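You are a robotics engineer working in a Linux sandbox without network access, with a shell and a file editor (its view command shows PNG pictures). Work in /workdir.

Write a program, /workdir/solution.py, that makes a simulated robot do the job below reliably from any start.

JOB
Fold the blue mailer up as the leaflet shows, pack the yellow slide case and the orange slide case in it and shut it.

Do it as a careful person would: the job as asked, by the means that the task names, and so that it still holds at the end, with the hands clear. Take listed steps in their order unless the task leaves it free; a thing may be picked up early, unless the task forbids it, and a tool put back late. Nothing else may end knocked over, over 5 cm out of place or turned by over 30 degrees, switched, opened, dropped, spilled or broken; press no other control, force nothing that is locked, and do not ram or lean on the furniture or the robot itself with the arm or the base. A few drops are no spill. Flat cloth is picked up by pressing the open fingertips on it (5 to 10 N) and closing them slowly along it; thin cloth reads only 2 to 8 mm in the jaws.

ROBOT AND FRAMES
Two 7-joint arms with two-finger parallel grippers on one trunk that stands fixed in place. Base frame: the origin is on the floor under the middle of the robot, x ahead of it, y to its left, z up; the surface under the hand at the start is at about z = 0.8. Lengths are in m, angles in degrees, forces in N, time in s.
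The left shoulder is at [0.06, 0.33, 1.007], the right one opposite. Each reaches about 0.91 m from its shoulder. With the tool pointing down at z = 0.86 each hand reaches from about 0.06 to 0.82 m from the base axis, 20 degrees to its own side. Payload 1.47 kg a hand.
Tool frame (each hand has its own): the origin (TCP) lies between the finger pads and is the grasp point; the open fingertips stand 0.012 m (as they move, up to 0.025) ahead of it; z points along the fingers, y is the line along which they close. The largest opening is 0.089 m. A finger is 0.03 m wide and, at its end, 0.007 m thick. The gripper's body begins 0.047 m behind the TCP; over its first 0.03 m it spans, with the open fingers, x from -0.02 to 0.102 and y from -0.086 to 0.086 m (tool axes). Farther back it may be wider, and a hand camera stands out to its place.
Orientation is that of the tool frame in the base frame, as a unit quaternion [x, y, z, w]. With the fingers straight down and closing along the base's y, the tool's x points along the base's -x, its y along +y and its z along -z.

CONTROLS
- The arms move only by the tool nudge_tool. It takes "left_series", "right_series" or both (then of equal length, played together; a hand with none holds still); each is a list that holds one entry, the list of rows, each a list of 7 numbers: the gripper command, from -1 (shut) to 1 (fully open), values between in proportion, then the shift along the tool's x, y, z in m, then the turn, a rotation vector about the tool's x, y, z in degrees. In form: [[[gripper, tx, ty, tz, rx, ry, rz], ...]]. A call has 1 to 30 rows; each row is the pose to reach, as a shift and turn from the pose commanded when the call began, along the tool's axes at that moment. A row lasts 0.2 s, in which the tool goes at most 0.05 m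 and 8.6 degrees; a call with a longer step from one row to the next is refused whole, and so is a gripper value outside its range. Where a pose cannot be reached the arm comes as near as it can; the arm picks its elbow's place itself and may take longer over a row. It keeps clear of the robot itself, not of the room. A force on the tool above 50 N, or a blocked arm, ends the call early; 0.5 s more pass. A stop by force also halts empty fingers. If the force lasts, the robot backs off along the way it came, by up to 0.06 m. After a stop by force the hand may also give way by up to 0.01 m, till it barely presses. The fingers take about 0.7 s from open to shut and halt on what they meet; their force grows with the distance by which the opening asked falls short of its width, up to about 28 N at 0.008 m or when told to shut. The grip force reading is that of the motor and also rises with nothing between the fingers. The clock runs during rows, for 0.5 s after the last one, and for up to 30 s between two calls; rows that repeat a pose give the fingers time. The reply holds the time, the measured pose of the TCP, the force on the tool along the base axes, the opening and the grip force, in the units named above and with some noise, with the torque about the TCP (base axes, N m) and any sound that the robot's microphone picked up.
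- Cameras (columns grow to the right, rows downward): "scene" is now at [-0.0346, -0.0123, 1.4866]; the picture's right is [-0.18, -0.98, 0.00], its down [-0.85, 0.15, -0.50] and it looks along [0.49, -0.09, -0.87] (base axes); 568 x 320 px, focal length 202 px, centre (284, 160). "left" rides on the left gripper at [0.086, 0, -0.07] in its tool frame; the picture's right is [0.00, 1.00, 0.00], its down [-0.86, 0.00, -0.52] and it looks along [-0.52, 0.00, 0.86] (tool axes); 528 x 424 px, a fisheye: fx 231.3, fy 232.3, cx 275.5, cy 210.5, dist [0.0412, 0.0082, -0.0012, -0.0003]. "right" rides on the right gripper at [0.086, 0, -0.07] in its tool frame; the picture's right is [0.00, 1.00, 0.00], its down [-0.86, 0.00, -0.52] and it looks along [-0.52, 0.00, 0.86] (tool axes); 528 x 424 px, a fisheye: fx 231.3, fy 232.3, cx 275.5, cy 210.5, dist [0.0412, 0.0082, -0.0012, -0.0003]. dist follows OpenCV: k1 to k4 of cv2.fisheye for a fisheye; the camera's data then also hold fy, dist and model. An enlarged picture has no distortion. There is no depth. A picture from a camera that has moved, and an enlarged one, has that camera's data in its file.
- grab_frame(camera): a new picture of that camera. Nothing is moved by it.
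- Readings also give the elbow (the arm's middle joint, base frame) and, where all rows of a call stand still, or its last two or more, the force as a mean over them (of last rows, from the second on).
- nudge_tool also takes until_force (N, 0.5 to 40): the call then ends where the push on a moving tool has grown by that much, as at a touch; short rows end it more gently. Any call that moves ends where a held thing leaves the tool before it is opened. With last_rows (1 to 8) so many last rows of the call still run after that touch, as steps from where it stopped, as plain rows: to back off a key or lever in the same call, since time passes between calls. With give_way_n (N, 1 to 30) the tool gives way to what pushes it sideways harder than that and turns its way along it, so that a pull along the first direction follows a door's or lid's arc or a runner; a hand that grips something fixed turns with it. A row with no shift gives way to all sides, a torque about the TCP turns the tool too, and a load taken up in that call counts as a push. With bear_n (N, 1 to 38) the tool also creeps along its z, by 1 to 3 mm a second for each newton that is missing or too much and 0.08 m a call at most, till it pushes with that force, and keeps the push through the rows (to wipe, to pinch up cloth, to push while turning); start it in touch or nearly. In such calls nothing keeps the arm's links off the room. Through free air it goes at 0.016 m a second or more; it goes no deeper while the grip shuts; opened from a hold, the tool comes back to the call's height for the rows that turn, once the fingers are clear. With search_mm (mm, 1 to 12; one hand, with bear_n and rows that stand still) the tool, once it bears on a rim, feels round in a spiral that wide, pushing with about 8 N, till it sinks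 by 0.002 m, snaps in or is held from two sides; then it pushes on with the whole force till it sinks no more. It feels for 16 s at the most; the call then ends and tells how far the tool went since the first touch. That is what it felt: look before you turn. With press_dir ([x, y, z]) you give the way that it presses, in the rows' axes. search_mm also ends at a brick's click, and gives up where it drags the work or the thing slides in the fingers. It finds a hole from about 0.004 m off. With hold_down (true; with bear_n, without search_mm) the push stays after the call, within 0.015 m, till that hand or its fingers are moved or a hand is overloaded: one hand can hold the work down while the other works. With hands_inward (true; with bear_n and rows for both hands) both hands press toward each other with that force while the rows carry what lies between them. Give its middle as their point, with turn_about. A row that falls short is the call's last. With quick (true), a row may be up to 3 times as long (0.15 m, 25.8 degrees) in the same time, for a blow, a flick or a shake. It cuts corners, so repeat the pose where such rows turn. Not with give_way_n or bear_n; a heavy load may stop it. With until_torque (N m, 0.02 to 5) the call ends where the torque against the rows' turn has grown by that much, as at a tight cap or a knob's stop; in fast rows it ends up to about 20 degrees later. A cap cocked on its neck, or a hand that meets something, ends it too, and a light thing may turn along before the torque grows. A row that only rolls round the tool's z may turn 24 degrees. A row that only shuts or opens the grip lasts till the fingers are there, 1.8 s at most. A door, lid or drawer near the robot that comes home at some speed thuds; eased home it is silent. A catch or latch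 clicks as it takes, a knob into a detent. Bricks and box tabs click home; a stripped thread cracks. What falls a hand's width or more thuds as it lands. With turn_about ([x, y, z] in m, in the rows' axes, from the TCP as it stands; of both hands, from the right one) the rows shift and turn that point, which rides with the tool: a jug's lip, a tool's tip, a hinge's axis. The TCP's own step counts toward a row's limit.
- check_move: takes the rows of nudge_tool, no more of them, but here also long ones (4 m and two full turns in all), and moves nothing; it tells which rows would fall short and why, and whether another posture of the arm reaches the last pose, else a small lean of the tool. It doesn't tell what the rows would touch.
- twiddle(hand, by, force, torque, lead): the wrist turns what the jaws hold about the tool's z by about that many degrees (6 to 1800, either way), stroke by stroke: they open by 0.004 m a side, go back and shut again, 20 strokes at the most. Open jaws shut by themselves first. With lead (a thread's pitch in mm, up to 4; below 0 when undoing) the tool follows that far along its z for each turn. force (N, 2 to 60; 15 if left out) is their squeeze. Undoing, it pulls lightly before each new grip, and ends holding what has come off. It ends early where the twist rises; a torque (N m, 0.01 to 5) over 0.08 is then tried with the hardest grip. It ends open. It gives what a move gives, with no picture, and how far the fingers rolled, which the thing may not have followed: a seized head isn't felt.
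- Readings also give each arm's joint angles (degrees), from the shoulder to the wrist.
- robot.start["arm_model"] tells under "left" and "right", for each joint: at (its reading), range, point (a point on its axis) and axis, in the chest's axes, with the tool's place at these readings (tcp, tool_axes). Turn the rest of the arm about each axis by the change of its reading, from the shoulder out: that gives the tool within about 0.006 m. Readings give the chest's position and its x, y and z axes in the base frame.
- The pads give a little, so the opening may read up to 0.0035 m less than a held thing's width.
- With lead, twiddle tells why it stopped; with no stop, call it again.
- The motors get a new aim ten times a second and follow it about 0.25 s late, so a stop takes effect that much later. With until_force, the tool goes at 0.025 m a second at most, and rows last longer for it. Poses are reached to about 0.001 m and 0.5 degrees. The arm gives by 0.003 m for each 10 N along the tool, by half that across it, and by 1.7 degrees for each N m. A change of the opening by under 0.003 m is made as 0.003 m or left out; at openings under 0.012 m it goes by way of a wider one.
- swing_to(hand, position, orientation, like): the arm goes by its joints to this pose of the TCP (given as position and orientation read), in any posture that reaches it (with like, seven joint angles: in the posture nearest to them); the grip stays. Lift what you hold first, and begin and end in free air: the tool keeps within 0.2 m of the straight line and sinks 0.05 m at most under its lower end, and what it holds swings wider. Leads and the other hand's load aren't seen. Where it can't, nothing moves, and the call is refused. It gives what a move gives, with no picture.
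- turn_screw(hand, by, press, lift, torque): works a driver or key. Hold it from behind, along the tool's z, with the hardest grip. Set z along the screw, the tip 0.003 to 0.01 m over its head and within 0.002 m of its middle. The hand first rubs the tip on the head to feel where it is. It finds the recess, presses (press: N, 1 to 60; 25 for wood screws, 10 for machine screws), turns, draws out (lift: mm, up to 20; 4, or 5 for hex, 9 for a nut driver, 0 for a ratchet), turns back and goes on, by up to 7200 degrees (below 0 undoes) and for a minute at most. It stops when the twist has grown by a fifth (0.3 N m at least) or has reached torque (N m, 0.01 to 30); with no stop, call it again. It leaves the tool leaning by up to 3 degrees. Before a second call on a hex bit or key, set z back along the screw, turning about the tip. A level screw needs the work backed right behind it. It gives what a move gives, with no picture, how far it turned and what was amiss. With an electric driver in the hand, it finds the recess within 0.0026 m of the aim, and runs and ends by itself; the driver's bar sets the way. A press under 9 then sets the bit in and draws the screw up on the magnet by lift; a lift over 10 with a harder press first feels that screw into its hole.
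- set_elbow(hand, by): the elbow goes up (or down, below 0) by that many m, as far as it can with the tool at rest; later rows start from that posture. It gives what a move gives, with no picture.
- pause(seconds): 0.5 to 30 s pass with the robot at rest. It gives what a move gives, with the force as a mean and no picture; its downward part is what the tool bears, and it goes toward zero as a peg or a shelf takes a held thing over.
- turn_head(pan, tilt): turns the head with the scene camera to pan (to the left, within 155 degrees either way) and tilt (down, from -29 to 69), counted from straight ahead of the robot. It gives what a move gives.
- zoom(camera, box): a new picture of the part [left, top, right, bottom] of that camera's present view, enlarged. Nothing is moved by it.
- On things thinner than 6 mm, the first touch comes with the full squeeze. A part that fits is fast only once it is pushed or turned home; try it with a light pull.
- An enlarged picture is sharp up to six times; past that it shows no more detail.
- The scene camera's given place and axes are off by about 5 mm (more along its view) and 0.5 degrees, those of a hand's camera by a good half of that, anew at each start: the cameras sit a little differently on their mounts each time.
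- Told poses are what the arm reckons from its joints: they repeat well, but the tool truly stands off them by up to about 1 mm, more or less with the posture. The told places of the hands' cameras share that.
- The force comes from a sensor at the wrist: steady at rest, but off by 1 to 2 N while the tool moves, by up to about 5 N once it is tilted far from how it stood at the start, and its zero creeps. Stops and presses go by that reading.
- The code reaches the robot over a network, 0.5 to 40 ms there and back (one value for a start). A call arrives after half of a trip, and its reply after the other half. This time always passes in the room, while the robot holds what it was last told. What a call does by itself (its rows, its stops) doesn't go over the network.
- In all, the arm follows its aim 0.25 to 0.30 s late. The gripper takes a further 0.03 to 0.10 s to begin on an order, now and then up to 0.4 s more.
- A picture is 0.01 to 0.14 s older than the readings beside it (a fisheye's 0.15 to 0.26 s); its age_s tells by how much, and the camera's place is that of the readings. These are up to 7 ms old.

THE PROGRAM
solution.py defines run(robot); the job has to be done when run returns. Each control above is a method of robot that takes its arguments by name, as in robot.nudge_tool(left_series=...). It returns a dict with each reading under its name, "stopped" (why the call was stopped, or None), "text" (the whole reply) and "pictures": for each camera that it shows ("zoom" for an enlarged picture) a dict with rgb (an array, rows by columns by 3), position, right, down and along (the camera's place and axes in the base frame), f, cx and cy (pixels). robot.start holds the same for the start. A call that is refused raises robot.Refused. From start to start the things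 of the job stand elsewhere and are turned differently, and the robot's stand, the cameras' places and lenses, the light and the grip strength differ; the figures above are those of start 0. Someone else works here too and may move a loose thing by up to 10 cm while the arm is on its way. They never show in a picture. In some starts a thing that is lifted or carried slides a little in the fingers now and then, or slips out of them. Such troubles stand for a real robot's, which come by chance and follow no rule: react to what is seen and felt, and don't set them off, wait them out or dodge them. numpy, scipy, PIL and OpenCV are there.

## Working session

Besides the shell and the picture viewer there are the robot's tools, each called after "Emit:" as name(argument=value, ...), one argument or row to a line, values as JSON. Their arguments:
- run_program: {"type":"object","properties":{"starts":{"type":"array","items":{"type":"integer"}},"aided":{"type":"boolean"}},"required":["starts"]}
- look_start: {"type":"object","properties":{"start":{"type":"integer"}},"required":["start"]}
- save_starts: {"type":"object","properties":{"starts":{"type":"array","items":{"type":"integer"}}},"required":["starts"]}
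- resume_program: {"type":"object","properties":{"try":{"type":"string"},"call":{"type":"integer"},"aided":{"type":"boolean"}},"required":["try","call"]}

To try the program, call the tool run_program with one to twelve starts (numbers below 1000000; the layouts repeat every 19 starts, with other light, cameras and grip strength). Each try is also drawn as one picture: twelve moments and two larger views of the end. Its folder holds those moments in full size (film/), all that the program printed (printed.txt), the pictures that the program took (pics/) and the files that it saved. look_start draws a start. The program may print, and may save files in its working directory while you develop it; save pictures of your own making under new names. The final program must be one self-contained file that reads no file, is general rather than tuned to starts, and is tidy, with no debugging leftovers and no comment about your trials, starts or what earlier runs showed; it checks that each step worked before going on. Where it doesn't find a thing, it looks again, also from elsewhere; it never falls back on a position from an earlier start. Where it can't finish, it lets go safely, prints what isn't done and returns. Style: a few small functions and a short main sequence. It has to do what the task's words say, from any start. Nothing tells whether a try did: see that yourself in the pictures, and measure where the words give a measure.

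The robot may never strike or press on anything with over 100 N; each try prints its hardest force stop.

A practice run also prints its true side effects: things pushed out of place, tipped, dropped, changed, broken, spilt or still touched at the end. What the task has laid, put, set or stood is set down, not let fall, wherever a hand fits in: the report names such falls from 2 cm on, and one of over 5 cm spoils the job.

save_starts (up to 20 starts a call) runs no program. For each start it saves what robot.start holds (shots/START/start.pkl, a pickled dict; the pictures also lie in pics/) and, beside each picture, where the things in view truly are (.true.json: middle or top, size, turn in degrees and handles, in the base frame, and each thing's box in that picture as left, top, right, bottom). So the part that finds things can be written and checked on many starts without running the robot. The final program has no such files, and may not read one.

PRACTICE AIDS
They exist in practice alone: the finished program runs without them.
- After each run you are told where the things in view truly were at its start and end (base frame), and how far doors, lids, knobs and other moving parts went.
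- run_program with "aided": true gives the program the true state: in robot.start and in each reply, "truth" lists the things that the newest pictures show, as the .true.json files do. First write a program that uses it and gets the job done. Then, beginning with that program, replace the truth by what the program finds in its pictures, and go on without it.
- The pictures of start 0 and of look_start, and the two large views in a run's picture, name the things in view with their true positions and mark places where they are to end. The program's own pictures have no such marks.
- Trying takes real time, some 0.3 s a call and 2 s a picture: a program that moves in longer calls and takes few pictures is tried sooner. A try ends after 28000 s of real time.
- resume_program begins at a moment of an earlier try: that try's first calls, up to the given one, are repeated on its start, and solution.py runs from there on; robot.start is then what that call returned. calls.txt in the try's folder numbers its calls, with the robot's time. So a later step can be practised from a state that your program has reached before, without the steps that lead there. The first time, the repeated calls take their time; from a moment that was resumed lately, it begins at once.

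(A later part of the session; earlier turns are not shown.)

Emit:
run_program(
  starts=[0],
  aided=true,
)

```text
start 0: the program ran to its end; ended at 7 s after 16 calls; force stops 0; side effects: none; picture: runs/003_start0/film.png
truly, at the start (base frame, m): blue mailer middle [0.33, 0.018, 0.816], turned 0.0 degrees; yellow slide case middle [0.262, -0.24, 0.824], turned 0.0 degrees; blue mailer inside top [0.33, 0.02, 0.818], turned 0.0 degrees; orange slide case middle [0.396, -0.299, 0.823], turned 24.0 degrees; mailer leaflet middle [0.58, 0.045, 0.933], turned -90.0 degrees; blue mailer right side middle [0.429, 0.018, 0.816], turned to -0.0 degrees (shut 90.0, open 0.0); blue mailer right back ear middle [0.429, 0.117, 0.816], turned to 0.0 degrees (shut 90.0, open 0.0); blue mailer back wall middle [0.33, 0.118, 0.816], turned to -0.0 degrees (shut 90.0, open 0.0); packing board middle [0.33, 0.045, 0.807], turned -90.0 degrees; blue mailer right front ear middle [0.429, -0.083, 0.816], turned to -0.0 degrees (shut 90.0, open 0.0); blue mailer right lid wing middle [0.419, 0.215, 0.816], turned to 0.0 degrees (shut 90.0, open 0.0); blue mailer front wall middle [0.33, -0.081, 0.816], turned to -0.0 degrees (shut 90.0, open 0.0); blue mailer lid middle [0.33, 0.212, 0.816], turned to 0.0 degrees (shut 90.0, open 0.0); blue mailer left side middle [0.231, 0.018, 0.816], turned to -0.0 degrees (shut 90.0, open 0.0); blue mailer left back ear middle [0.231, 0.117, 0.816], turned to 0.0 degrees (shut 90.0, open 0.0); blue mailer inner wall middle [0.33, -0.132, 0.816], turned to 0.0 degrees (shut 90.0, open 0.0)
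truly, at the end (base frame, m): blue mailer middle [0.33, 0.018, 0.816], turned 0.0 degrees; yellow slide case middle [0.262, -0.24, 0.824], turned 0.0 degrees; blue mailer inside top [0.33, 0.02, 0.818], turned 0.0 degrees; orange slide case middle [0.396, -0.299, 0.823], turned 24.0 degrees; packing board middle [0.33, 0.045, 0.807], turned -90.0 degrees; blue mailer back wall middle [0.33, 0.118, 0.816], turned to -0.0 degrees (shut 90.0, open 0.0); blue mailer right side middle [0.429, 0.018, 0.816], turned to -0.0 degrees (shut 90.0, open 0.0); blue mailer right back ear middle [0.429, 0.117, 0.816], turned to 0.0 degrees (shut 90.0, open 0.0); blue mailer left side middle [0.231, 0.018, 0.816], turned to -0.0 degrees (shut 90.0, open 0.0); blue mailer front wall middle [0.33, -0.081, 0.816], turned to -0.0 degrees (shut 90.0, open 0.0); mailer leaflet middle [0.58, 0.045, 0.933], turned -90.0 degrees; blue mailer left back ear middle [0.231, 0.117, 0.816], turned to 0.0 degrees (shut 90.0, open 0.0); blue mailer right front ear middle [0.429, -0.083, 0.816], turned to -0.0 degrees (shut 90.0, open 0.0); blue mailer wall top middle [0.33, -0.107, 0.816], turned to 0.0 degrees (shut 90.0, open 0.0); blue mailer lid middle [0.33, 0.212, 0.816], turned to 0.0 degrees (shut 90.0, open 0.0); blue mailer right lid wing middle [0.419, 0.215, 0.816], turned to 0.0 degrees (shut 90.0, open 0.0)
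truly, parts that move: blue mailer right side turns from 90 (shut) to 0 (open) degrees: -0 at the start, -0 to -0 on the way, -0 at the end; blue mailer right back ear turns from 90 (shut) to 0 (open) degrees: 0 at the start, 0 to 0 on the way, 0 at the end; blue mailer back wall turns from 90 (shut) to 0 (open) degrees: -0 at the start, -0 to -0 on the way, -0 at the end; blue mailer right front ear turns from 90 (shut) to 0 (open) degrees: -0 at the start, -0 to -0 on the way, -0 at the end; blue mailer right lid wing turns from 90 (shut) to 0 (open) degrees: 0 at the start, 0 to 0 on the way, 0 at the end; blue mailer front wall turns from 90 (shut) to 0 (open) degrees: -0 at the start, -0 to -0 on the way, -0 at the end; blue mailer lid turns from 90 (shut) to 0 (open) degrees: 0 at the start, 0 to 0 on the way, 0 at the end; blue mailer left side turns from 90 (shut) to 0 (open) degrees: -0 at the start, -0 to -0 on the way, -0 at the end
 0.816], 'now': -0.0, 'shut_open': [90.0, 0.0]}
{'name': 'packing board', 'centre': [0.33, 0.045, 0.807], 'size': [0.68, 0.29, 0.015], 'yaw': -90.0, 'tilt': 0, 'foot_top_z': [0.8, 0.815]}
{'name': 'blue mailer right front ear', 'centre': [0.429, -0.083, 0.816], 'handles': [[0.425, -0.106, 0.816]], 'moves': 'turns', 'axis': [-1.0, 0.0, 0.0], 'pivot': [0.43, -0.055, 0.816], 'now': -0.0, 'shut_open': [90.0, 0.0]}
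{'name': 'blue mailer right lid wing', 'centre': [0.419, 0.215, 0.816], 'handles': [[0.431, 0.225, 0.816]], 'moves': 'turns', 'axis': [0.0, -1.0, 0.0], 'pivot': [0.402, 0.212, 0.816], 'now': 0.0, 'shut_open': [90.0, 0.0]}
{'name': 'blue mailer front wall', 'centre': [0.33, -0.081, 0.816], 'moves': 'turns', 'axis': [-1.0, 0.0, 0.0], 'pivot': [0.33, -0.058, 0.816], 'now': -0.0, 'shut_open': [90.0, 0.0]}
{'name': 'blue mailer lid', 'centre': [0.33, 0.212, 0.816], 'moves': 'turns', 'axis': [1.0, 0.0, 0.0], 'pivot': [0.33, 0.14, 0.816], 'now': 0.0, 'shut_open': [90.0, 0.0]}
{'name': 'blue mailer left side', 'centre': [0.231, 0.018, 0.816], 'moves': 'turns', 'axis': [0.0, 1.0, 0.0], 'pivot': [0.253, 0.018, 0.816], 'now': -0.0, 'shut_open': [90.0, 0.0]}
{'name': 'blue mailer left back ear', 'centre': [0.231, 0.117, 0.816], 'handles': [[0.24, 0.136, 0.816]], 'moves': 'turns', 'axis': [1.0, 0.0, 0.0], 'pivot': [0.23, 0.092, 0.816], 'now': 0.0, 'shut_open': [90.0, 0.0]}
{'name': 'blue mailer inner wall', 'centre': [0.33, -0.132, 0.816], 'handles': [[0.33, -0.146, 0.816]], 'moves': 'turns', 'axis': [-1.0, 0.0, 0.0], 'pivot': [0.33, -0.11, 0.816], 'now': 0.0, 'shut_open': [90.0, 0.0]}
t: 1.8
left_position: [0.2994, 0.4202, 1.1197]
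left_orientation: [0.002, 1.0, 0.0, -0.001]
left_force: [-0.3, -0.3, 0.0]
left_ft_torque: [0.05, -0.04, -0.01]
left_finger_gap: 0.0889
left_grip_force: 0.0
left_joint angles: [53.8, -61.7, -33.4, 123.6, -31.1, 110.5, -155.7]
left_elbow: [-0.057, 0.5389, 1.1837]
right_position: [0.375, -0.2714, 1.1305]
right_orientation: [0.0, 1.0, 0.001, 0.0]
right_force: [-0.4, -0.2, -0.2]
right_ft_torque: [0.05, -0.05, 0.0]
right_finger_gap: 0.0889
right_grip_force: 0.0
right_joint angles: [76.4, -44.3, -38.9, 115.2, -26.5, 100.7, -139.0]
right_elbow: [0.0511, -0.5079, 1.2451]
chest position: [-0.0, 0.0, 1.007]
chest axes: [[1.0, 0.0001, 0.0], [-0.0001, 1.0, 0.0], [0.0, 0.0, 1.0]]
head pan, tilt: [-10.3, 59.9]
taken
(np.float64(225.58090620018442), np.float64(116.80730336765532)) (np.float64(335.55405992036003), np.float64(189.50548121651565))
taken
```

```bash
cd /workdir; ls -R runs/003_start0; cat runs/003_start0/calls.txt; python3 -c "
from PIL import Image;import glob
for f in sorted(glob.glob('runs/003_start0/pics/*.png')): print(f,Image.open(f).size)"; cat runs/003_start0/pics/*zoom*.json | head -c 1500
```

```text
runs/003_start0:
calls.txt
film
film.png
pics
printed.txt
solution.py

runs/003_start0/film:
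00_0s.png
01_0s.png
02_0s.png
03_5s.png
04_5s.png
05_5s.png
06_5s.png
07_5s.png
08_5s.png
09_7s.png
10_7s.png
11_7s.png

runs/003_start0/pics:
000_left.json
000_left.png
000_right.json
000_right.png
000_scene.json
000_scene.png
004_scene.json
004_scene.png
005_zoom.json
005_zoom.png
006_zoom.json
006_zoom.png
007_zoom.json
007_zoom.png
008_zoom.json
008_zoom.png
009_zoom.json
009_zoom.png
010_zoom.json
010_zoom.png
012_left.json
012_left.png
013_zoom.json
013_zoom.png
014_zoom.json
014_zoom.png
015_zoom.json
015_zoom.png
016_zoom.json
016_zoom.png
1 1.8 s swing_to
2 3.6 s swing_to
3 4.7 s turn_head
4 4.8 s grab_frame
5 4.8 s zoom
6 4.8 s zoom
7 4.8 s zoom
8 4.8 s zoom
9 4.8 s zoom
10 4.8 s zoom
11 6.5 s swing_to
12 6.5 s grab_frame
13 6.5 s zoom
14 6.5 s zoom
15 6.5 s zoom
16 6.5 s zoom
runs/003_start0/pics/000_left.png (528, 424)
runs/003_start0/pics/000_right.png (528, 424)
runs/003_start0/pics/000_scene.png (568, 320)
runs/003_start0/pics/004_scene.png (568, 320)
runs/003_start0/pics/005_zoom.png (568, 320)
runs/003_start0/pics/006_zoom.png (568, 320)
runs/003_start0/pics/007_zoom.png (568, 320)
runs/003_start0/pics/008_zoom.png (568, 320)
runs/003_start0/pics/009_zoom.png (568, 320)
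runs/003_start0/pics/010_zoom.png (568, 320)
runs/003_start0/pics/012_left.png (528, 424)
runs/003_start0/pics/013_zoom.png (528, 528)
runs/003_start0/pics/014_zoom.png (528, 528)
runs/003_start0/pics/015_zoom.png (528, 528)
runs/003_start0/pics/016_zoom.png (528, 528)
{"position": [-0.0185, 0.0056, 1.5064], "right": [0.0678, -0.9977, 0.0], "down": [-0.7068, -0.048, -0.7058], "along": [0.7042, 0.0478, -0.7084], "f": 887.5, "cx": 277.4, "cy": 192.9, "age_s": 0.069}{"position": [-0.0185, 0.0056, 1.5064], "right": [0.0678, -0.9977, 0.0], "down": [-0.7068, -0.048, -0.7058], "along": [0.7042, 0.0478, -0.7084], "f": 1580.2, "cx": 490.8, "cy": 343.4, "age_s": 0.079}{"position": [-0.0185, 0.0056, 1.5064], "right": [0.0678, -0.9977, 0.0], "down": [-0.7068, -0.048, -0.7058], "along": [0.7042, 0.0479, -0.7084], "f": 1580.2, "cx": 57.7, "cy": 343.4, "age_s": 0.089}{"position": [-0.0185, 0.0056, 1.5064], "right": [0.0678, -0.9977, 0.0], "down": [-0.7067, -0.048, -0.7058], "along": [0.7042, 0.0479, -0.7084], "f": 1246.0, "cx": 447.1, "cy": 141.5, "age_s": 0.099}{"position": [-0.0185, 0.0056, 1.5064], "right": [0.0678, -0.9977, 0.0], "down": [-0.7067, -0.048, -0.7058], "along": [0.7042, 0.0479, -0.7084], "f": 1246.0, "cx": 105.5, "cy": 141.5, "age_s": 0.075}{"position": [-0.0185, 0.0056, 1.5064], "right": [0.0678, -0.9977, 0.0], "down": [-0.7067, -0.048, -0.7058], "along": [0.7042, 0.0479, -0.7084], "f": 527.5, "cx": 299.6, "cy": -27.6, "age_s": 0.085}{"position": [0.2723, 0.0493, 1.1194], "right": [-0.0007, 1.0, 0.0064], "down": [0.8558, -0.0027, 0.5175], "along": [0.5175, 0.0058, -0.8557], "f": 203.0, "cx": 265.1, "cy": 417.2, "age_s": 0.154}{"position": [0.2723, 0.0493, 1.1194], "right": [-0.0007, 1.0, 0.0062], "down": [0.8557, -0.0026, 0.5175], "along
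```

```bash
cd /workdir; cat > mont.py <<'E'
import sys
from PIL import Image
def mont(files,out,cols=2,scale=1.0):
    ims=[Image.open(f).convert('RGB') for f in files]
    ims=[m.resize((int(m.width*scale),int(m.height*scale)),Image.LANCZOS) for m in ims]
    w=max(m.width for m in ims);h=max(m.height for m in ims)
    rows=(len(ims)+cols-1)//cols
    W=Image.new('RGB',(w*cols,h*rows))
    for i,m in enumerate(ims): W.paste(m,((i%cols)*w,(i//cols)*h))
    W.save(out)
if __name__=='__main__':
    mont(sys.argv[4:],sys.argv[1],int(sys.argv[2]),float(sys.argv[3]))
E
P=runs/003_start0/pics
python3 mont.py pics/a.png 2 1.6 $P/006_zoom.png $P/007_zoom.png $P/008_zoom.png $P/009_zoom.png
python3 mont.py pics/b.png 2 1.4 $P/014_zoom.png $P/015_zoom.png $P/013_zoom.png $P/010_zoom.png
```

```text
(no output)
```

View /workdir/pics/a.png

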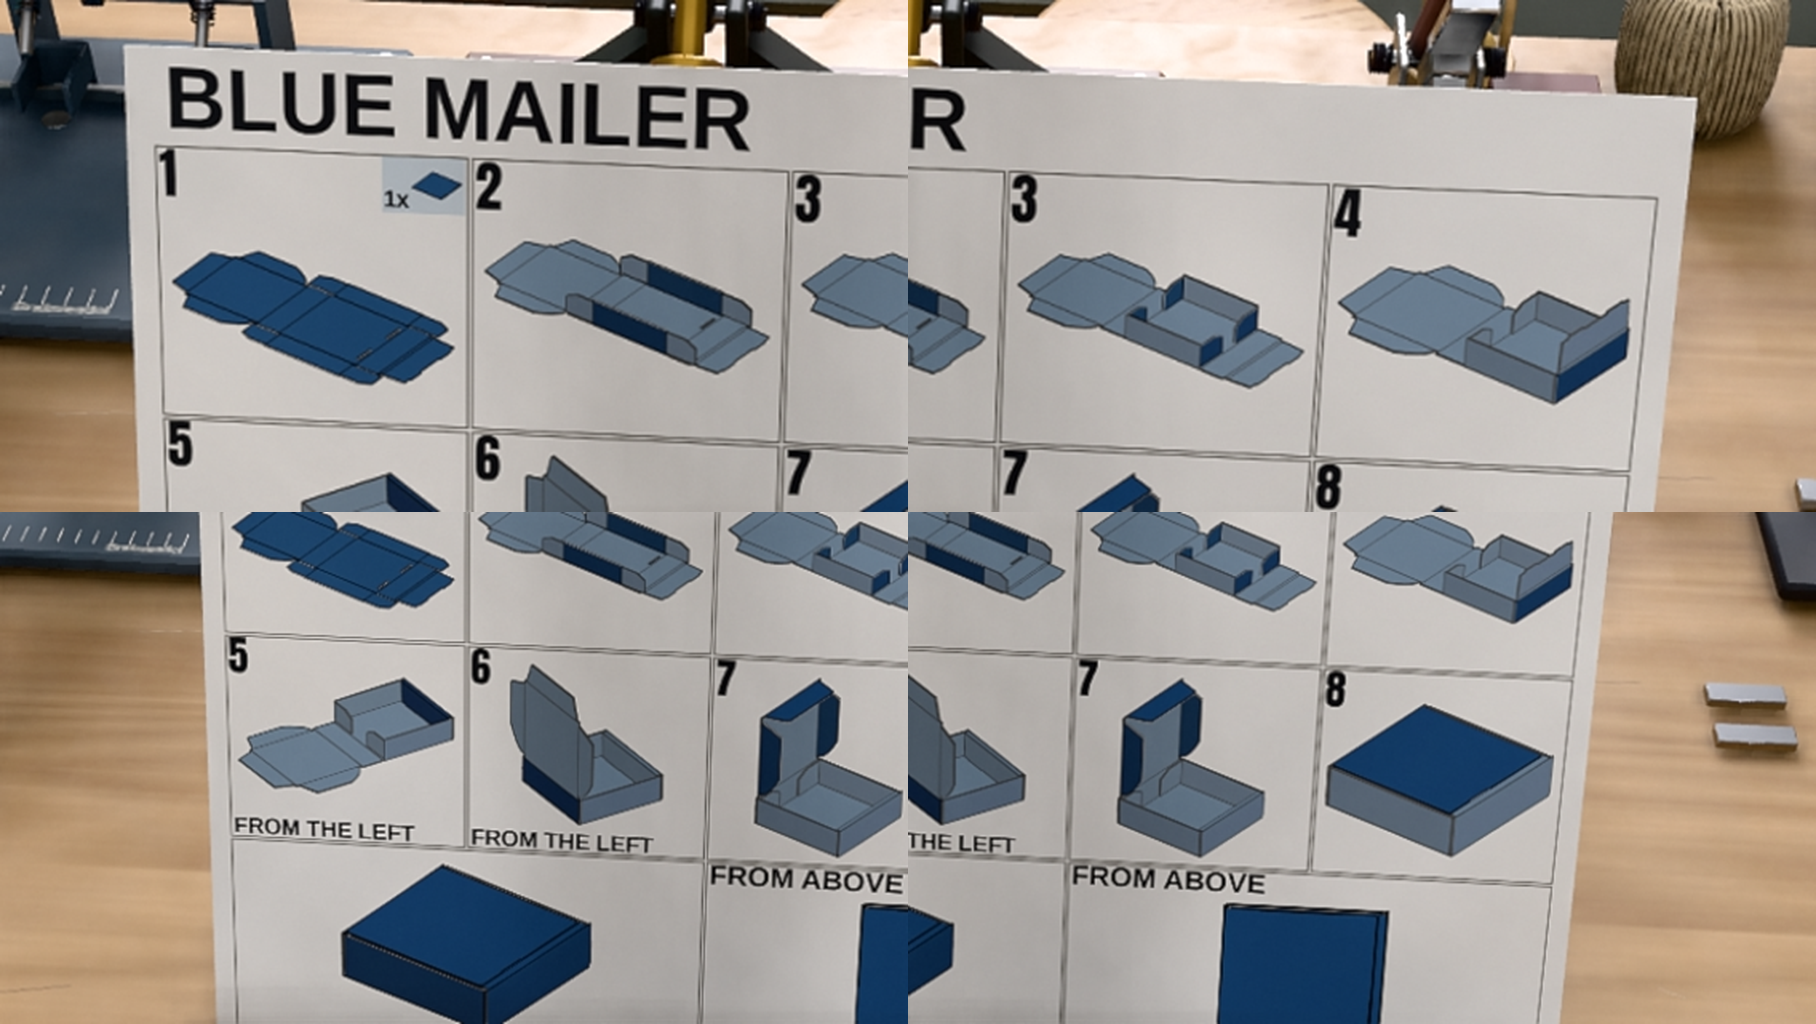

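View /workdir/pics/b.png

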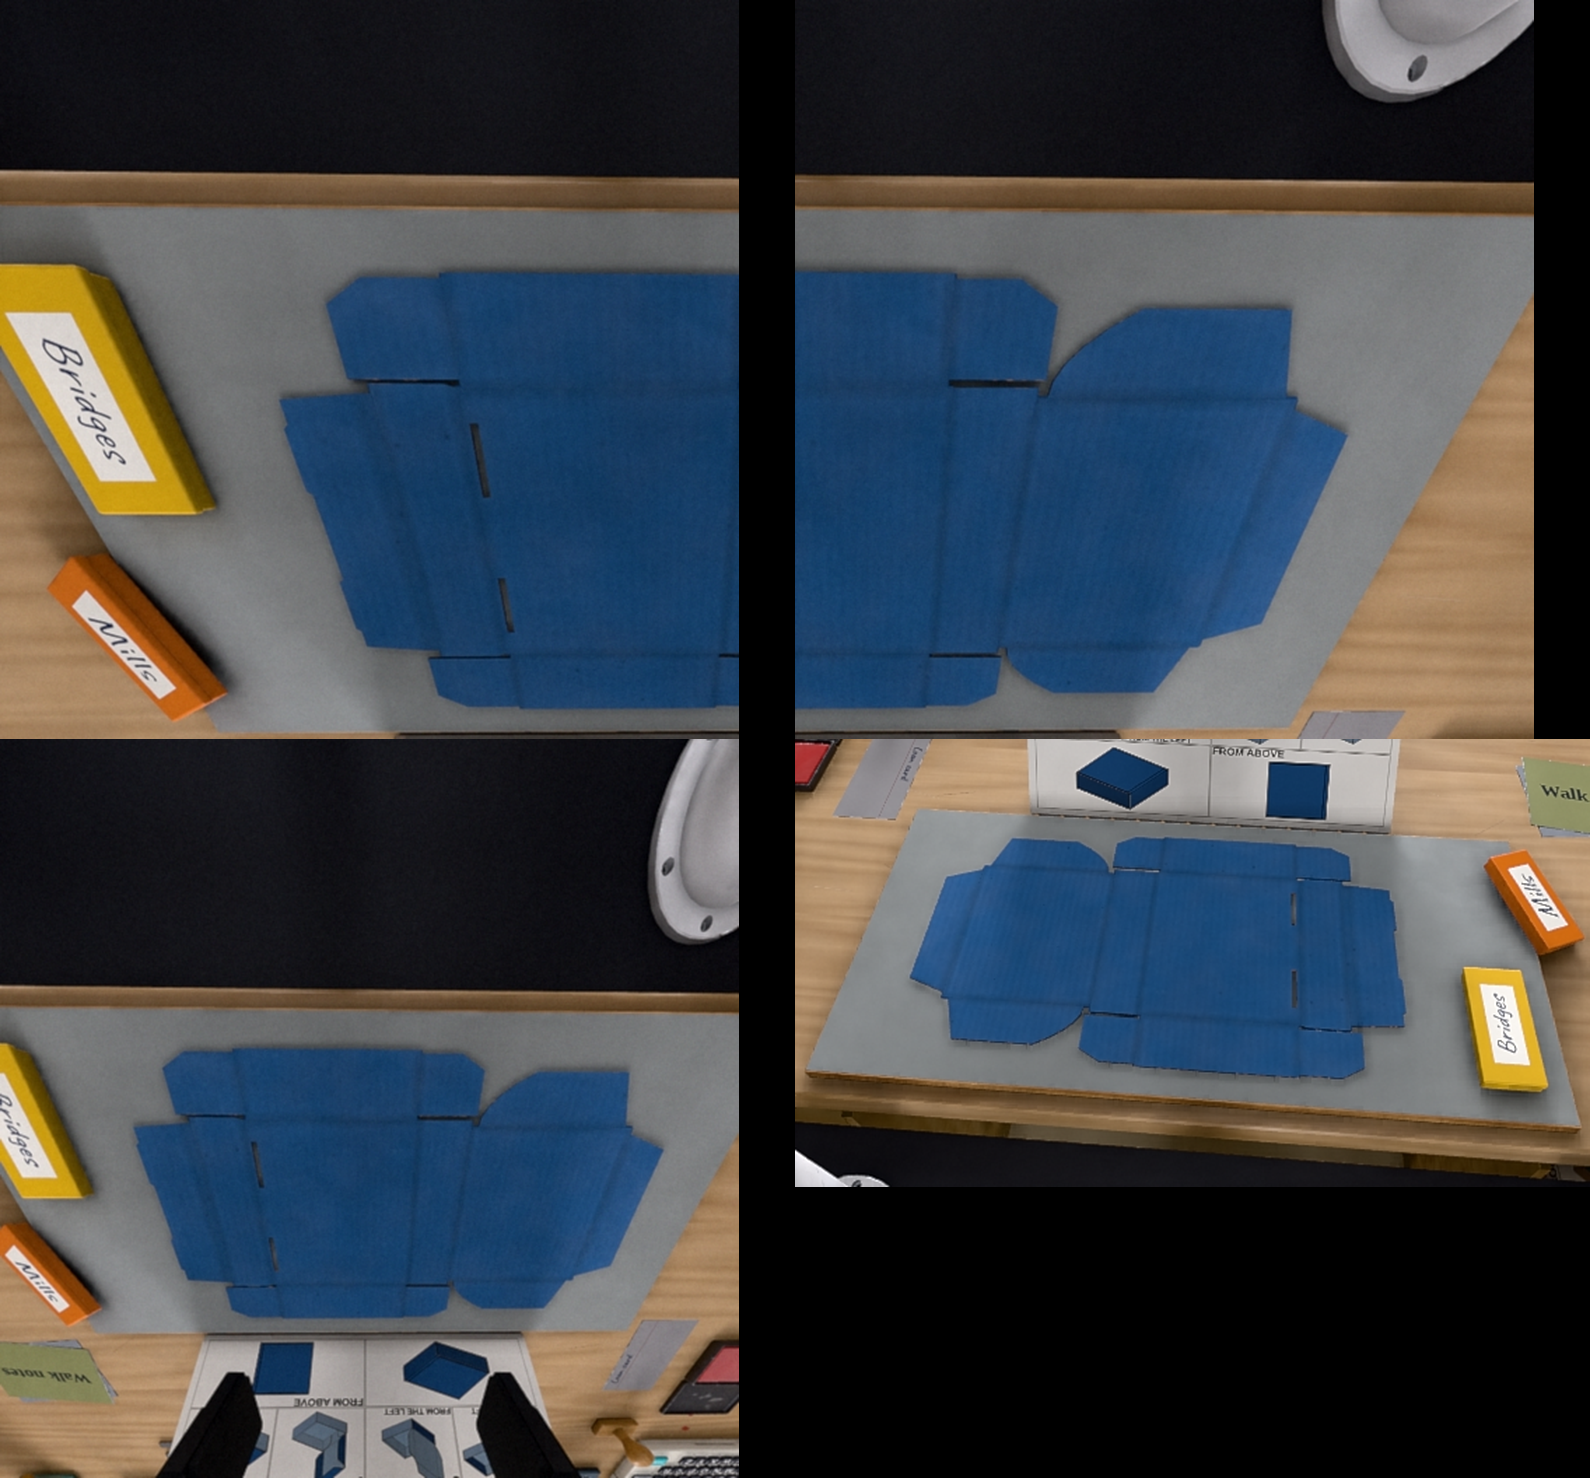

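```bash
cd /workdir; cat > cam.py <<'E'
import numpy as np, cv2, json
from PIL import Image
def load(f):
    p=json.load(open(f.replace('.png','.json')))
    for k in ['position','right','down','along']: p[k]=np.array(p[k])
    p['rgb']=np.array(Image.open(f).convert('RGB'))
    return p
def project(p,P):
    d=np.asarray(P,float)-p['position']
    x,y,z=d@p['right'],d@p['down'],d@p['along']
    if p.get('model')=='fisheye':
        r=np.hypot(x,y)+1e-12; th=np.arctan2(r,z); k=p['dist']
        td=th*(1+k[0]*th**2+k[1]*th**4+k[2]*th**6+k[3]*th**8)
        return np.stack([p['cx']+p['f']*td*x/r,p['cy']+p['fy']*td*y/r],-1)
    return np.stack([p['cx']+p['f']*x/z,p['cy']+p.get('fy',p['f'])*y/z],-1)
def rect(p,x0,x1,y0,y1,z,res):
    xs=np.arange(x1,x0,-res); ys=np.arange(y1,y0,-res)
    X,Y=np.meshgrid(xs,ys,indexing='ij')
    uv=project(p,np.stack([X,Y,np.full_like(X,z)],-1)).astype(np.float32)-0.5
    return cv2.remap(p['rgb'],uv[...,0],uv[...,1],cv2.INTER_CUBIC)
E
python3 -c "
from cam import *
P='runs/003_start0/pics/'
res=0.0003
cx,cy=0.33,0.018
a=rect(load(P+'014_zoom.png'),cx-.14,cx+.14,cy-.2,cy+.34,0.818,res)
b=rect(load(P+'015_zoom.png'),cx-.14,cx+.14,cy-.2,cy+.34,0.818,res)
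k=int(0.32/res)
b[:,k:]=a[:,k:]
b=np.clip(b*1.7,0,255).astype(np.uint8)
for i in range(-14,15):
    r=int((0.14-i*0.01)/res); cv2.line(b,(0,r),(15,r),(255,255,0),1); cv2.putText(b,str(i*10),(16,r+4),0,0.4,(255,255,0))
for i in range(-20,35):
    c=int((0.34-i*0.01)/res); cv2.line(b,(c,0),(c,15),(255,255,0),1); cv2.putText(b,str(i*10),(c-12,26),0,0.35,(255,255,0))
Image.fromarray(b).save('pics/a.png')
"
```

```text
(no output)
```

View /workdir/pics/a.png

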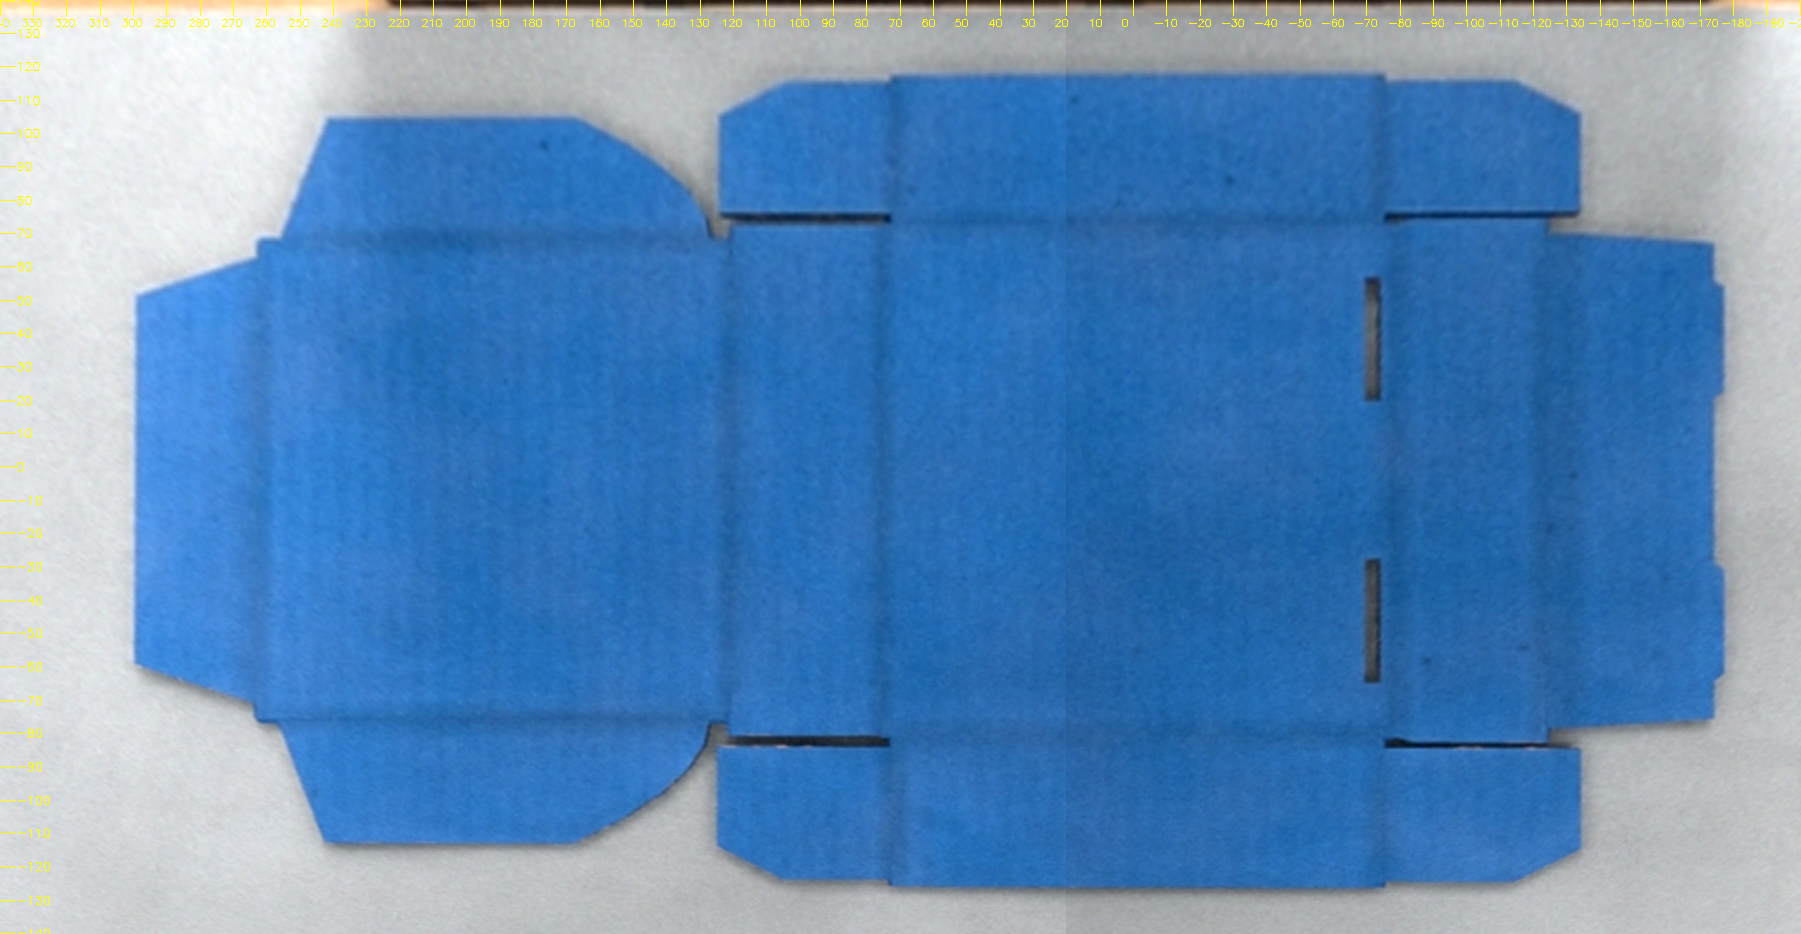

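```bash
cd /workdir
cat > lib.py <<'E'
import numpy as np
from scipy.spatial.transform import Rotation as Rot, Slerp
X,Y,Z=np.eye(3)
def unit(v):
    v=np.asarray(v,float); return v/np.linalg.norm(v)
def frame(z,x):
    z=unit(z); x=unit(np.asarray(x,float)-z*(z@np.asarray(x,float)))
    return Rot.from_matrix(np.stack([x,np.cross(z,x),z],1))
def rot(axis,deg): return Rot.from_rotvec(unit(axis)*np.radians(deg))
DOWN=frame(-Z,-X)
def down(yaw): return rot(Z,yaw)*DOWN
class Bot:
    def __init__(s,robot):
        s.r=robot; s.last=robot.start; s.cmd={}; s.grip={}
        for h in ('left','right'):
            s.sync(h); s.grip[h]=float(np.clip(s.last[h+'_finger_gap']/0.089*2-1,-1,1))
    def pos(s,h): return np.array(s.last[h+'_position'])
    def ori(s,h): return Rot.from_quat(s.last[h+'_orientation'])
    def force(s,h): return np.array(s.last[h+'_force'])
    def sync(s,h): s.cmd[h]=(s.pos(h),s.ori(h))
    def swing(s,h,p,R,**k):
        s.last=s.r.swing_to(hand=h,position=[float(v) for v in p],orientation=[float(v) for v in R.as_quat()],**k)
        s.cmd[h]=(np.array(p,float),R)
    def rows(s,h,way):
        p0,R0=s.cmd[h]
        return [[float(g),*map(float,R0.inv().apply(p-p0)),*map(float,np.degrees((R0.inv()*R).as_rotvec()))] for p,R,g in way]
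    def go(s,step=0.03,turn=8.0,hold=0,**k):
        """k: left=[(p,R,g),..], right=[...] equal length lists"""
        ways={h:k.pop(h) for h in ('left','right') if h in k}
        cur={h:(*s.cmd[h],s.grip[h]) for h in ways}; out={h:[] for h in ways}
        for i in range(max(map(len,ways.values()))):
            nxt={}
            for h,w in ways.items():
                p,R,g=w[min(i,len(w)-1)]
                nxt[h]=(cur[h][0] if p is None else np.array(p,float),cur[h][1] if R is None else R,cur[h][2] if g is None else g)
            n=max(1,*[int(np.ceil(max(np.linalg.norm(nxt[h][0]-cur[h][0])/step,np.degrees((cur[h][1].inv()*nxt[h][1]).magnitude())/turn)-1e-9)) for h in ways])
            for h in ways:
                (p0,R0,g0),(p1,R1,g1)=cur[h],nxt[h]; rv=(R0.inv()*R1).as_rotvec()
                out[h]+=[(p0+(p1-p0)*t,R0*Rot.from_rotvec(rv*t),g0+(g1-g0)*t) for t in np.arange(1,n+1)/n]
            cur=nxt
        for h in ways: out[h]+=[out[h][-1]]*hold
        n=len(next(iter(out.values())))
        for a in range(0,n,30):
            s.last=s.r.nudge_tool(**{h+'_series':[s.rows(h,out[h][a:a+30])] for h in ways},**k)
            for h in ways:
                p,R,g=out[h][a:a+30][-1]; s.cmd[h]=(p,R); s.grip[h]=g
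            if s.last['stopped']:
                print('STOP',s.last['stopped'])
                for h in ways: s.sync(h)
                return False
        return True
    def show(s,tag,*hands):
        o=f"{tag} t={s.last['t']:.1f}"
        for h in hands or ('left','right'):
            o+=f" | {h[0]} p={np.round(s.pos(h)*1000,1).tolist()} e={np.round((s.pos(h)-s.cmd[h][0])*1000,1).tolist()} a={np.degrees((s.ori(h).inv()*s.cmd[h][1]).magnitude()):.1f} F={s.force(h).tolist()} gap={s.last[h+'_finger_gap']*1000:.1f}"
        print(o)
def G(gap): return float(np.clip(gap/0.089*2-1,-1,1))
def project(p,P):
    d=np.asarray(P,float)-p['position']
    x,y,z=d@p['right'],d@p['down'],d@p['along']
    if p.get('model')=='fisheye':
        r=np.hypot(x,y)+1e-12; th=np.arctan2(r,z); k=p['dist']
        td=th*(1+k[0]*th**2+k[1]*th**4+k[2]*th**6+k[3]*th**8)
        return np.stack([p['cx']+p['f']*td*x/r,p['cy']+p['fy']*td*y/r],-1)
    return np.stack([p['cx']+p['f']*x/z,p['cy']+p.get('fy',p['f'])*y/z],-1)
E
cat > exp.py <<'E'
def run(robot):
    b=Bot(robot)
    b.swing('left',[0.3,0.42,1.12],DOWN)
    robot.turn_head(pan=0,tilt=45)
    p=robot.grab_frame(camera='scene')['pictures']['scene']
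    c=p['position']+0.42*p['along']
    def shot(w=90,off=0.03):
        u=project(p,b.pos('right')-off*b.ori('right').apply(Z))
        robot.zoom(camera='scene',box=[int(u[0]-w),int(u[1]-w*0.5634),int(u[0]+w),int(u[1]+w*0.5634)])
        print(b.last['right_position'],b.last['right_orientation'],b.last['right_finger_gap'])
    R=frame(Y,p['along'])
    b.swing('right',c,R)
    print(b.last['text'])
    shot(110,0.1)
    for g in (1,0,-1):
        b.go(right=[(None,None,g)],hold=3)
        print(b.last.keys(), b.last['pictures'].keys())
        shot(50)
    b.swing('right',c,frame(Y,-p['down']))
    shot(110,0.1); shot(50)
E
cat lib.py exp.py > solution.py
```

```text
(no output)
```

Emit:
run_program(
  starts=[0],
)

```text
start 0: the program ran to its end; ended at 14 s after 14 calls; force stops 0; side effects: none; picture: runs/004_start0/film.png
truly, at the start (base frame, m): blue mailer middle [0.33, 0.018, 0.816], turned 0.0 degrees; yellow slide case middle [0.262, -0.24, 0.824], turned 0.0 degrees; blue mailer inside top [0.33, 0.02, 0.818], turned 0.0 degrees; orange slide case middle [0.396, -0.299, 0.823], turned 24.0 degrees; mailer leaflet middle [0.58, 0.045, 0.933], turned -90.0 degrees; blue mailer right side middle [0.429, 0.018, 0.816], turned to -0.0 degrees (shut 90.0, open 0.0); blue mailer right back ear middle [0.429, 0.117, 0.816], turned to 0.0 degrees (shut 90.0, open 0.0); blue mailer back wall middle [0.33, 0.118, 0.816], turned to -0.0 degrees (shut 90.0, open 0.0); packing board middle [0.33, 0.045, 0.807], turned -90.0 degrees; blue mailer right front ear middle [0.429, -0.083, 0.816], turned to -0.0 degrees (shut 90.0, open 0.0); blue mailer right lid wing middle [0.419, 0.215, 0.816], turned to 0.0 degrees (shut 90.0,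 open 0.0); blue mailer front wall middle [0.33, -0.081, 0.816], turned to -0.0 degrees (shut 90.0, open 0.0); blue mailer lid middle [0.33, 0.212, 0.816], turned to 0.0 degrees (shut 90.0, open 0.0); blue mailer left side middle [0.231, 0.018, 0.816], turned to -0.0 degrees (shut 90.0, open 0.0); blue mailer left back ear middle [0.231, 0.117, 0.816], turned to 0.0 degrees (shut 90.0, open 0.0); blue mailer inner wall middle [0.33, -0.132, 0.816], turned to 0.0 degrees (shut 90.0, open 0.0)
truly, at the end (base frame, m): blue mailer middle [0.33, 0.018, 0.816], turned 0.0 degrees; yellow slide case middle [0.262, -0.24, 0.824], turned 0.0 degrees; blue mailer inside top [0.33, 0.02, 0.818], turned 0.0 degrees; orange slide case middle [0.396, -0.299, 0.823], turned 24.0 degrees; blue mailer lid flap middle [0.33, 0.301, 0.816], turned to 0.0 degrees (shut 90.0, open 0.0); blue mailer lid middle [0.33, 0.212, 0.816], turned to 0.0 degrees (shut 90.0, open 0.0); blue mailer left lid wing middle [0.241, 0.215, 0.816], turned to 0.0 degrees (shut 90.0, open 0.0); blue mailer right lid wing middle [0.419, 0.215, 0.816], turned to 0.0 degrees (shut 90.0, open 0.0); loan card middle [0.53, 0.45, 0.801], turned -180.0 degrees; blue mailer left side middle [0.231, 0.018, 0.816], turned to -0.0 degrees (shut 90.0, open 0.0); blue mailer front wall middle [0.33, -0.081, 0.816], turned to -0.0 degrees (shut 90.0, open 0.0); blue mailer left front ear middle [0.231, -0.083, 0.816], turned to -0.0 degrees (shut 90.0, open 0.0); packing board middle [0.33, 0.045, 0.807], turned -90.0 degrees; blue mailer wall top middle [0.33, -0.107, 0.816], turned to 0.0 degrees (shut 90.0, open 0.0); blue mailer left back ear middle [0.231, 0.117, 0.816], turned to 0.0 degrees (shut 90.0, open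 0.0); blue mailer back wall middle [0.33, 0.118, 0.816], turned to -0.0 degrees (shut 90.0, open 0.0)
truly, parts that move: blue mailer right side turns from 90 (shut) to 0 (open) degrees: -0 at the start, -0 to -0 on the way, -0 at the end; blue mailer right back ear turns from 90 (shut) to 0 (open) degrees: 0 at the start, 0 to 0 on the way, 0 at the end; blue mailer back wall turns from 90 (shut) to 0 (open) degrees: -0 at the start, -0 to -0 on the way, -0 at the end; blue mailer right front ear turns from 90 (shut) to 0 (open) degrees: -0 at the start, -0 to -0 on the way, -0 at the end; blue mailer right lid wing turns from 90 (shut) to 0 (open) degrees: 0 at the start, 0 to 0 on the way, 0 at the end; blue mailer front wall turns from 90 (shut) to 0 (open) degrees: -0 at the start, -0 to -0 on the way, -0 at the end; blue mailer lid turns from 90 (shut) to 0 (open) degrees: 0 at the start, 0 to 0 on the way, 0 at the end; blue mailer left side turns from 90 (shut) to 0 (open) degrees: -0 at the start, -0 to -0 on the way, -0 at the end
t_force: [-0.1, 0.0, -0.1]
left_ft_torque: [0.0, 0.0, -0.01]
left_finger_gap: 0.0889
left_grip_force: 0.0
left_joint angles: [53.7, -61.7, -33.4, 123.6, -31.1, 110.4, -155.6]
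left_elbow: [-0.057, 0.5379, 1.185]
right_position: [0.2792, -0.0007, 1.2094]
right_orientation: [-0.652, 0.273, 0.27, 0.654]
right_force: [-0.7, 2.4, -3.4]
right_ft_torque: [0.52, -0.01, -0.1]
right_finger_gap: 0.0889
right_grip_force: 0.0
right_joint angles: [42.6, -48.9, -7.7, 152.5, 95.1, 52.2, 27.5]
right_elbow: [-0.0729, -0.461, 1.239]
chest position: [-0.0, -0.0001, 1.007]
chest axes: [[1.0, 0.0, 0.0], [0.0, 1.0, 0.0], [0.0, 0.0, 1.0]]
head pan, tilt: [0.0, 45.0]
[0.2792, -0.0007, 1.2094] [-0.652, 0.273, 0.27, 0.654] 0.0889
dict_keys(['stopped', 'text', 't', 'left_position', 'left_orientation', 'left_force', 'left_mean force', 'left_ft_torque', 'left_finger_gap', 'left_grip_force', 'left_joint angles', 'left_elbow', 'right_position', 'right_orientation', 'right_force', 'right_mean force', 'right_ft_torque', 'right_finger_gap', 'right_grip_force', 'right_joint angles', 'right_elbow', "right joints allow a turn about the tool's z of", 'chest position', 'chest axes', 'head pan, tilt', 'pictures']) dict_keys([])
[0.279, -0.0007, 1.2098] [-0.652, 0.271, 0.269, 0.655] 0.0889
dict_keys(['stopped', 'text', 't', 'left_position', 'left_orientation', 'left_force', 'left_mean force', 'left_ft_torque', 'left_finger_gap', 'left_grip_force', 'left_joint angles', 'left_elbow', 'right_position', 'right_orientation', 'right_force', 'right_mean force', 'right_ft_torque', 'right_finger_gap', 'right_grip_force', 'right_joint angles', 'right_elbow', "right joints allow a turn about the tool's z of", 'chest position', 'chest axes', 'head pan, tilt', 'pictures']) dict_keys([])
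[0.2791, -0.0007, 1.2098] [-0.652, 0.271, 0.269, 0.655] 0.0448
dict_keys(['stopped', 'text', 't', 'left_position', 'left_orientation', 'left_force', 'left_mean force', 'left_ft_torque', 'left_finger_gap', 'left_grip_force', 'left_joint angles', 'left_elbow', 'right_position', 'right_orientation', 'right_force', 'right_mean force', 'right_ft_torque', 'right_finger_gap', 'right_grip_force', 'right_joint angles', 'right_elbow', "right joints allow a turn about the tool's z of", 'chest position', 'chest axes', 'head pan, tilt', 'pictures']) dict_keys([])
[0.279, -0.0007, 1.2098] [-0.652, 0.271, 0.269, 0.655] 0.0
[0.2789, -0.0007, 1.2097] [-0.652, -0.27, -0.269, 0.655] 0.0
[0.2789, -0.0007, 1.2097] [-0.652, -0.27, -0.269, 0.655] 0.0
```

```bash
cd /workdir; cat > ann.py <<'E'
from cam import *
import glob
from scipy.spatial.transform import Rotation as Rot
fs=sorted(glob.glob('runs/004_start0/pics/*zoom.png'))
qs=[[-0.652, 0.271, 0.269, 0.655]]*4+[[-0.652, -0.27, -0.269, 0.655]]*2
out=[]
for i,(f,q) in enumerate(zip(fs,qs)):
    p=load(f); R=Rot.from_quat(q); t=np.array([0.279, -0.0007, 1.2098])
    im=np.clip(255*(p['rgb']/255.)**0.55,0,255).astype(np.uint8); im=cv2.resize(im,None,fx=1.6,fy=1.6,interpolation=cv2.INTER_CUBIC)
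    for a in range(-60,101,10):
        for z in range(-200,31,10):
            v=[0,a/1000,z/1000] if i<4 else [a/1000,0,z/1000]
            u=project(p,t+R.apply(v))*1.6
            cv2.circle(im,(int(u[0]),int(u[1])),3 if (a==0 and z==0) else 1,(255,0,0) if (a%50==0 or z%50==0) else (0,255,0),-1)
    Image.fromarray(im).save(f'pics/g{i}.png')
E
python3 ann.py; python3 mont.py pics/a.png 2 1 pics/g[0-5].png
```

```text
(no output)
```

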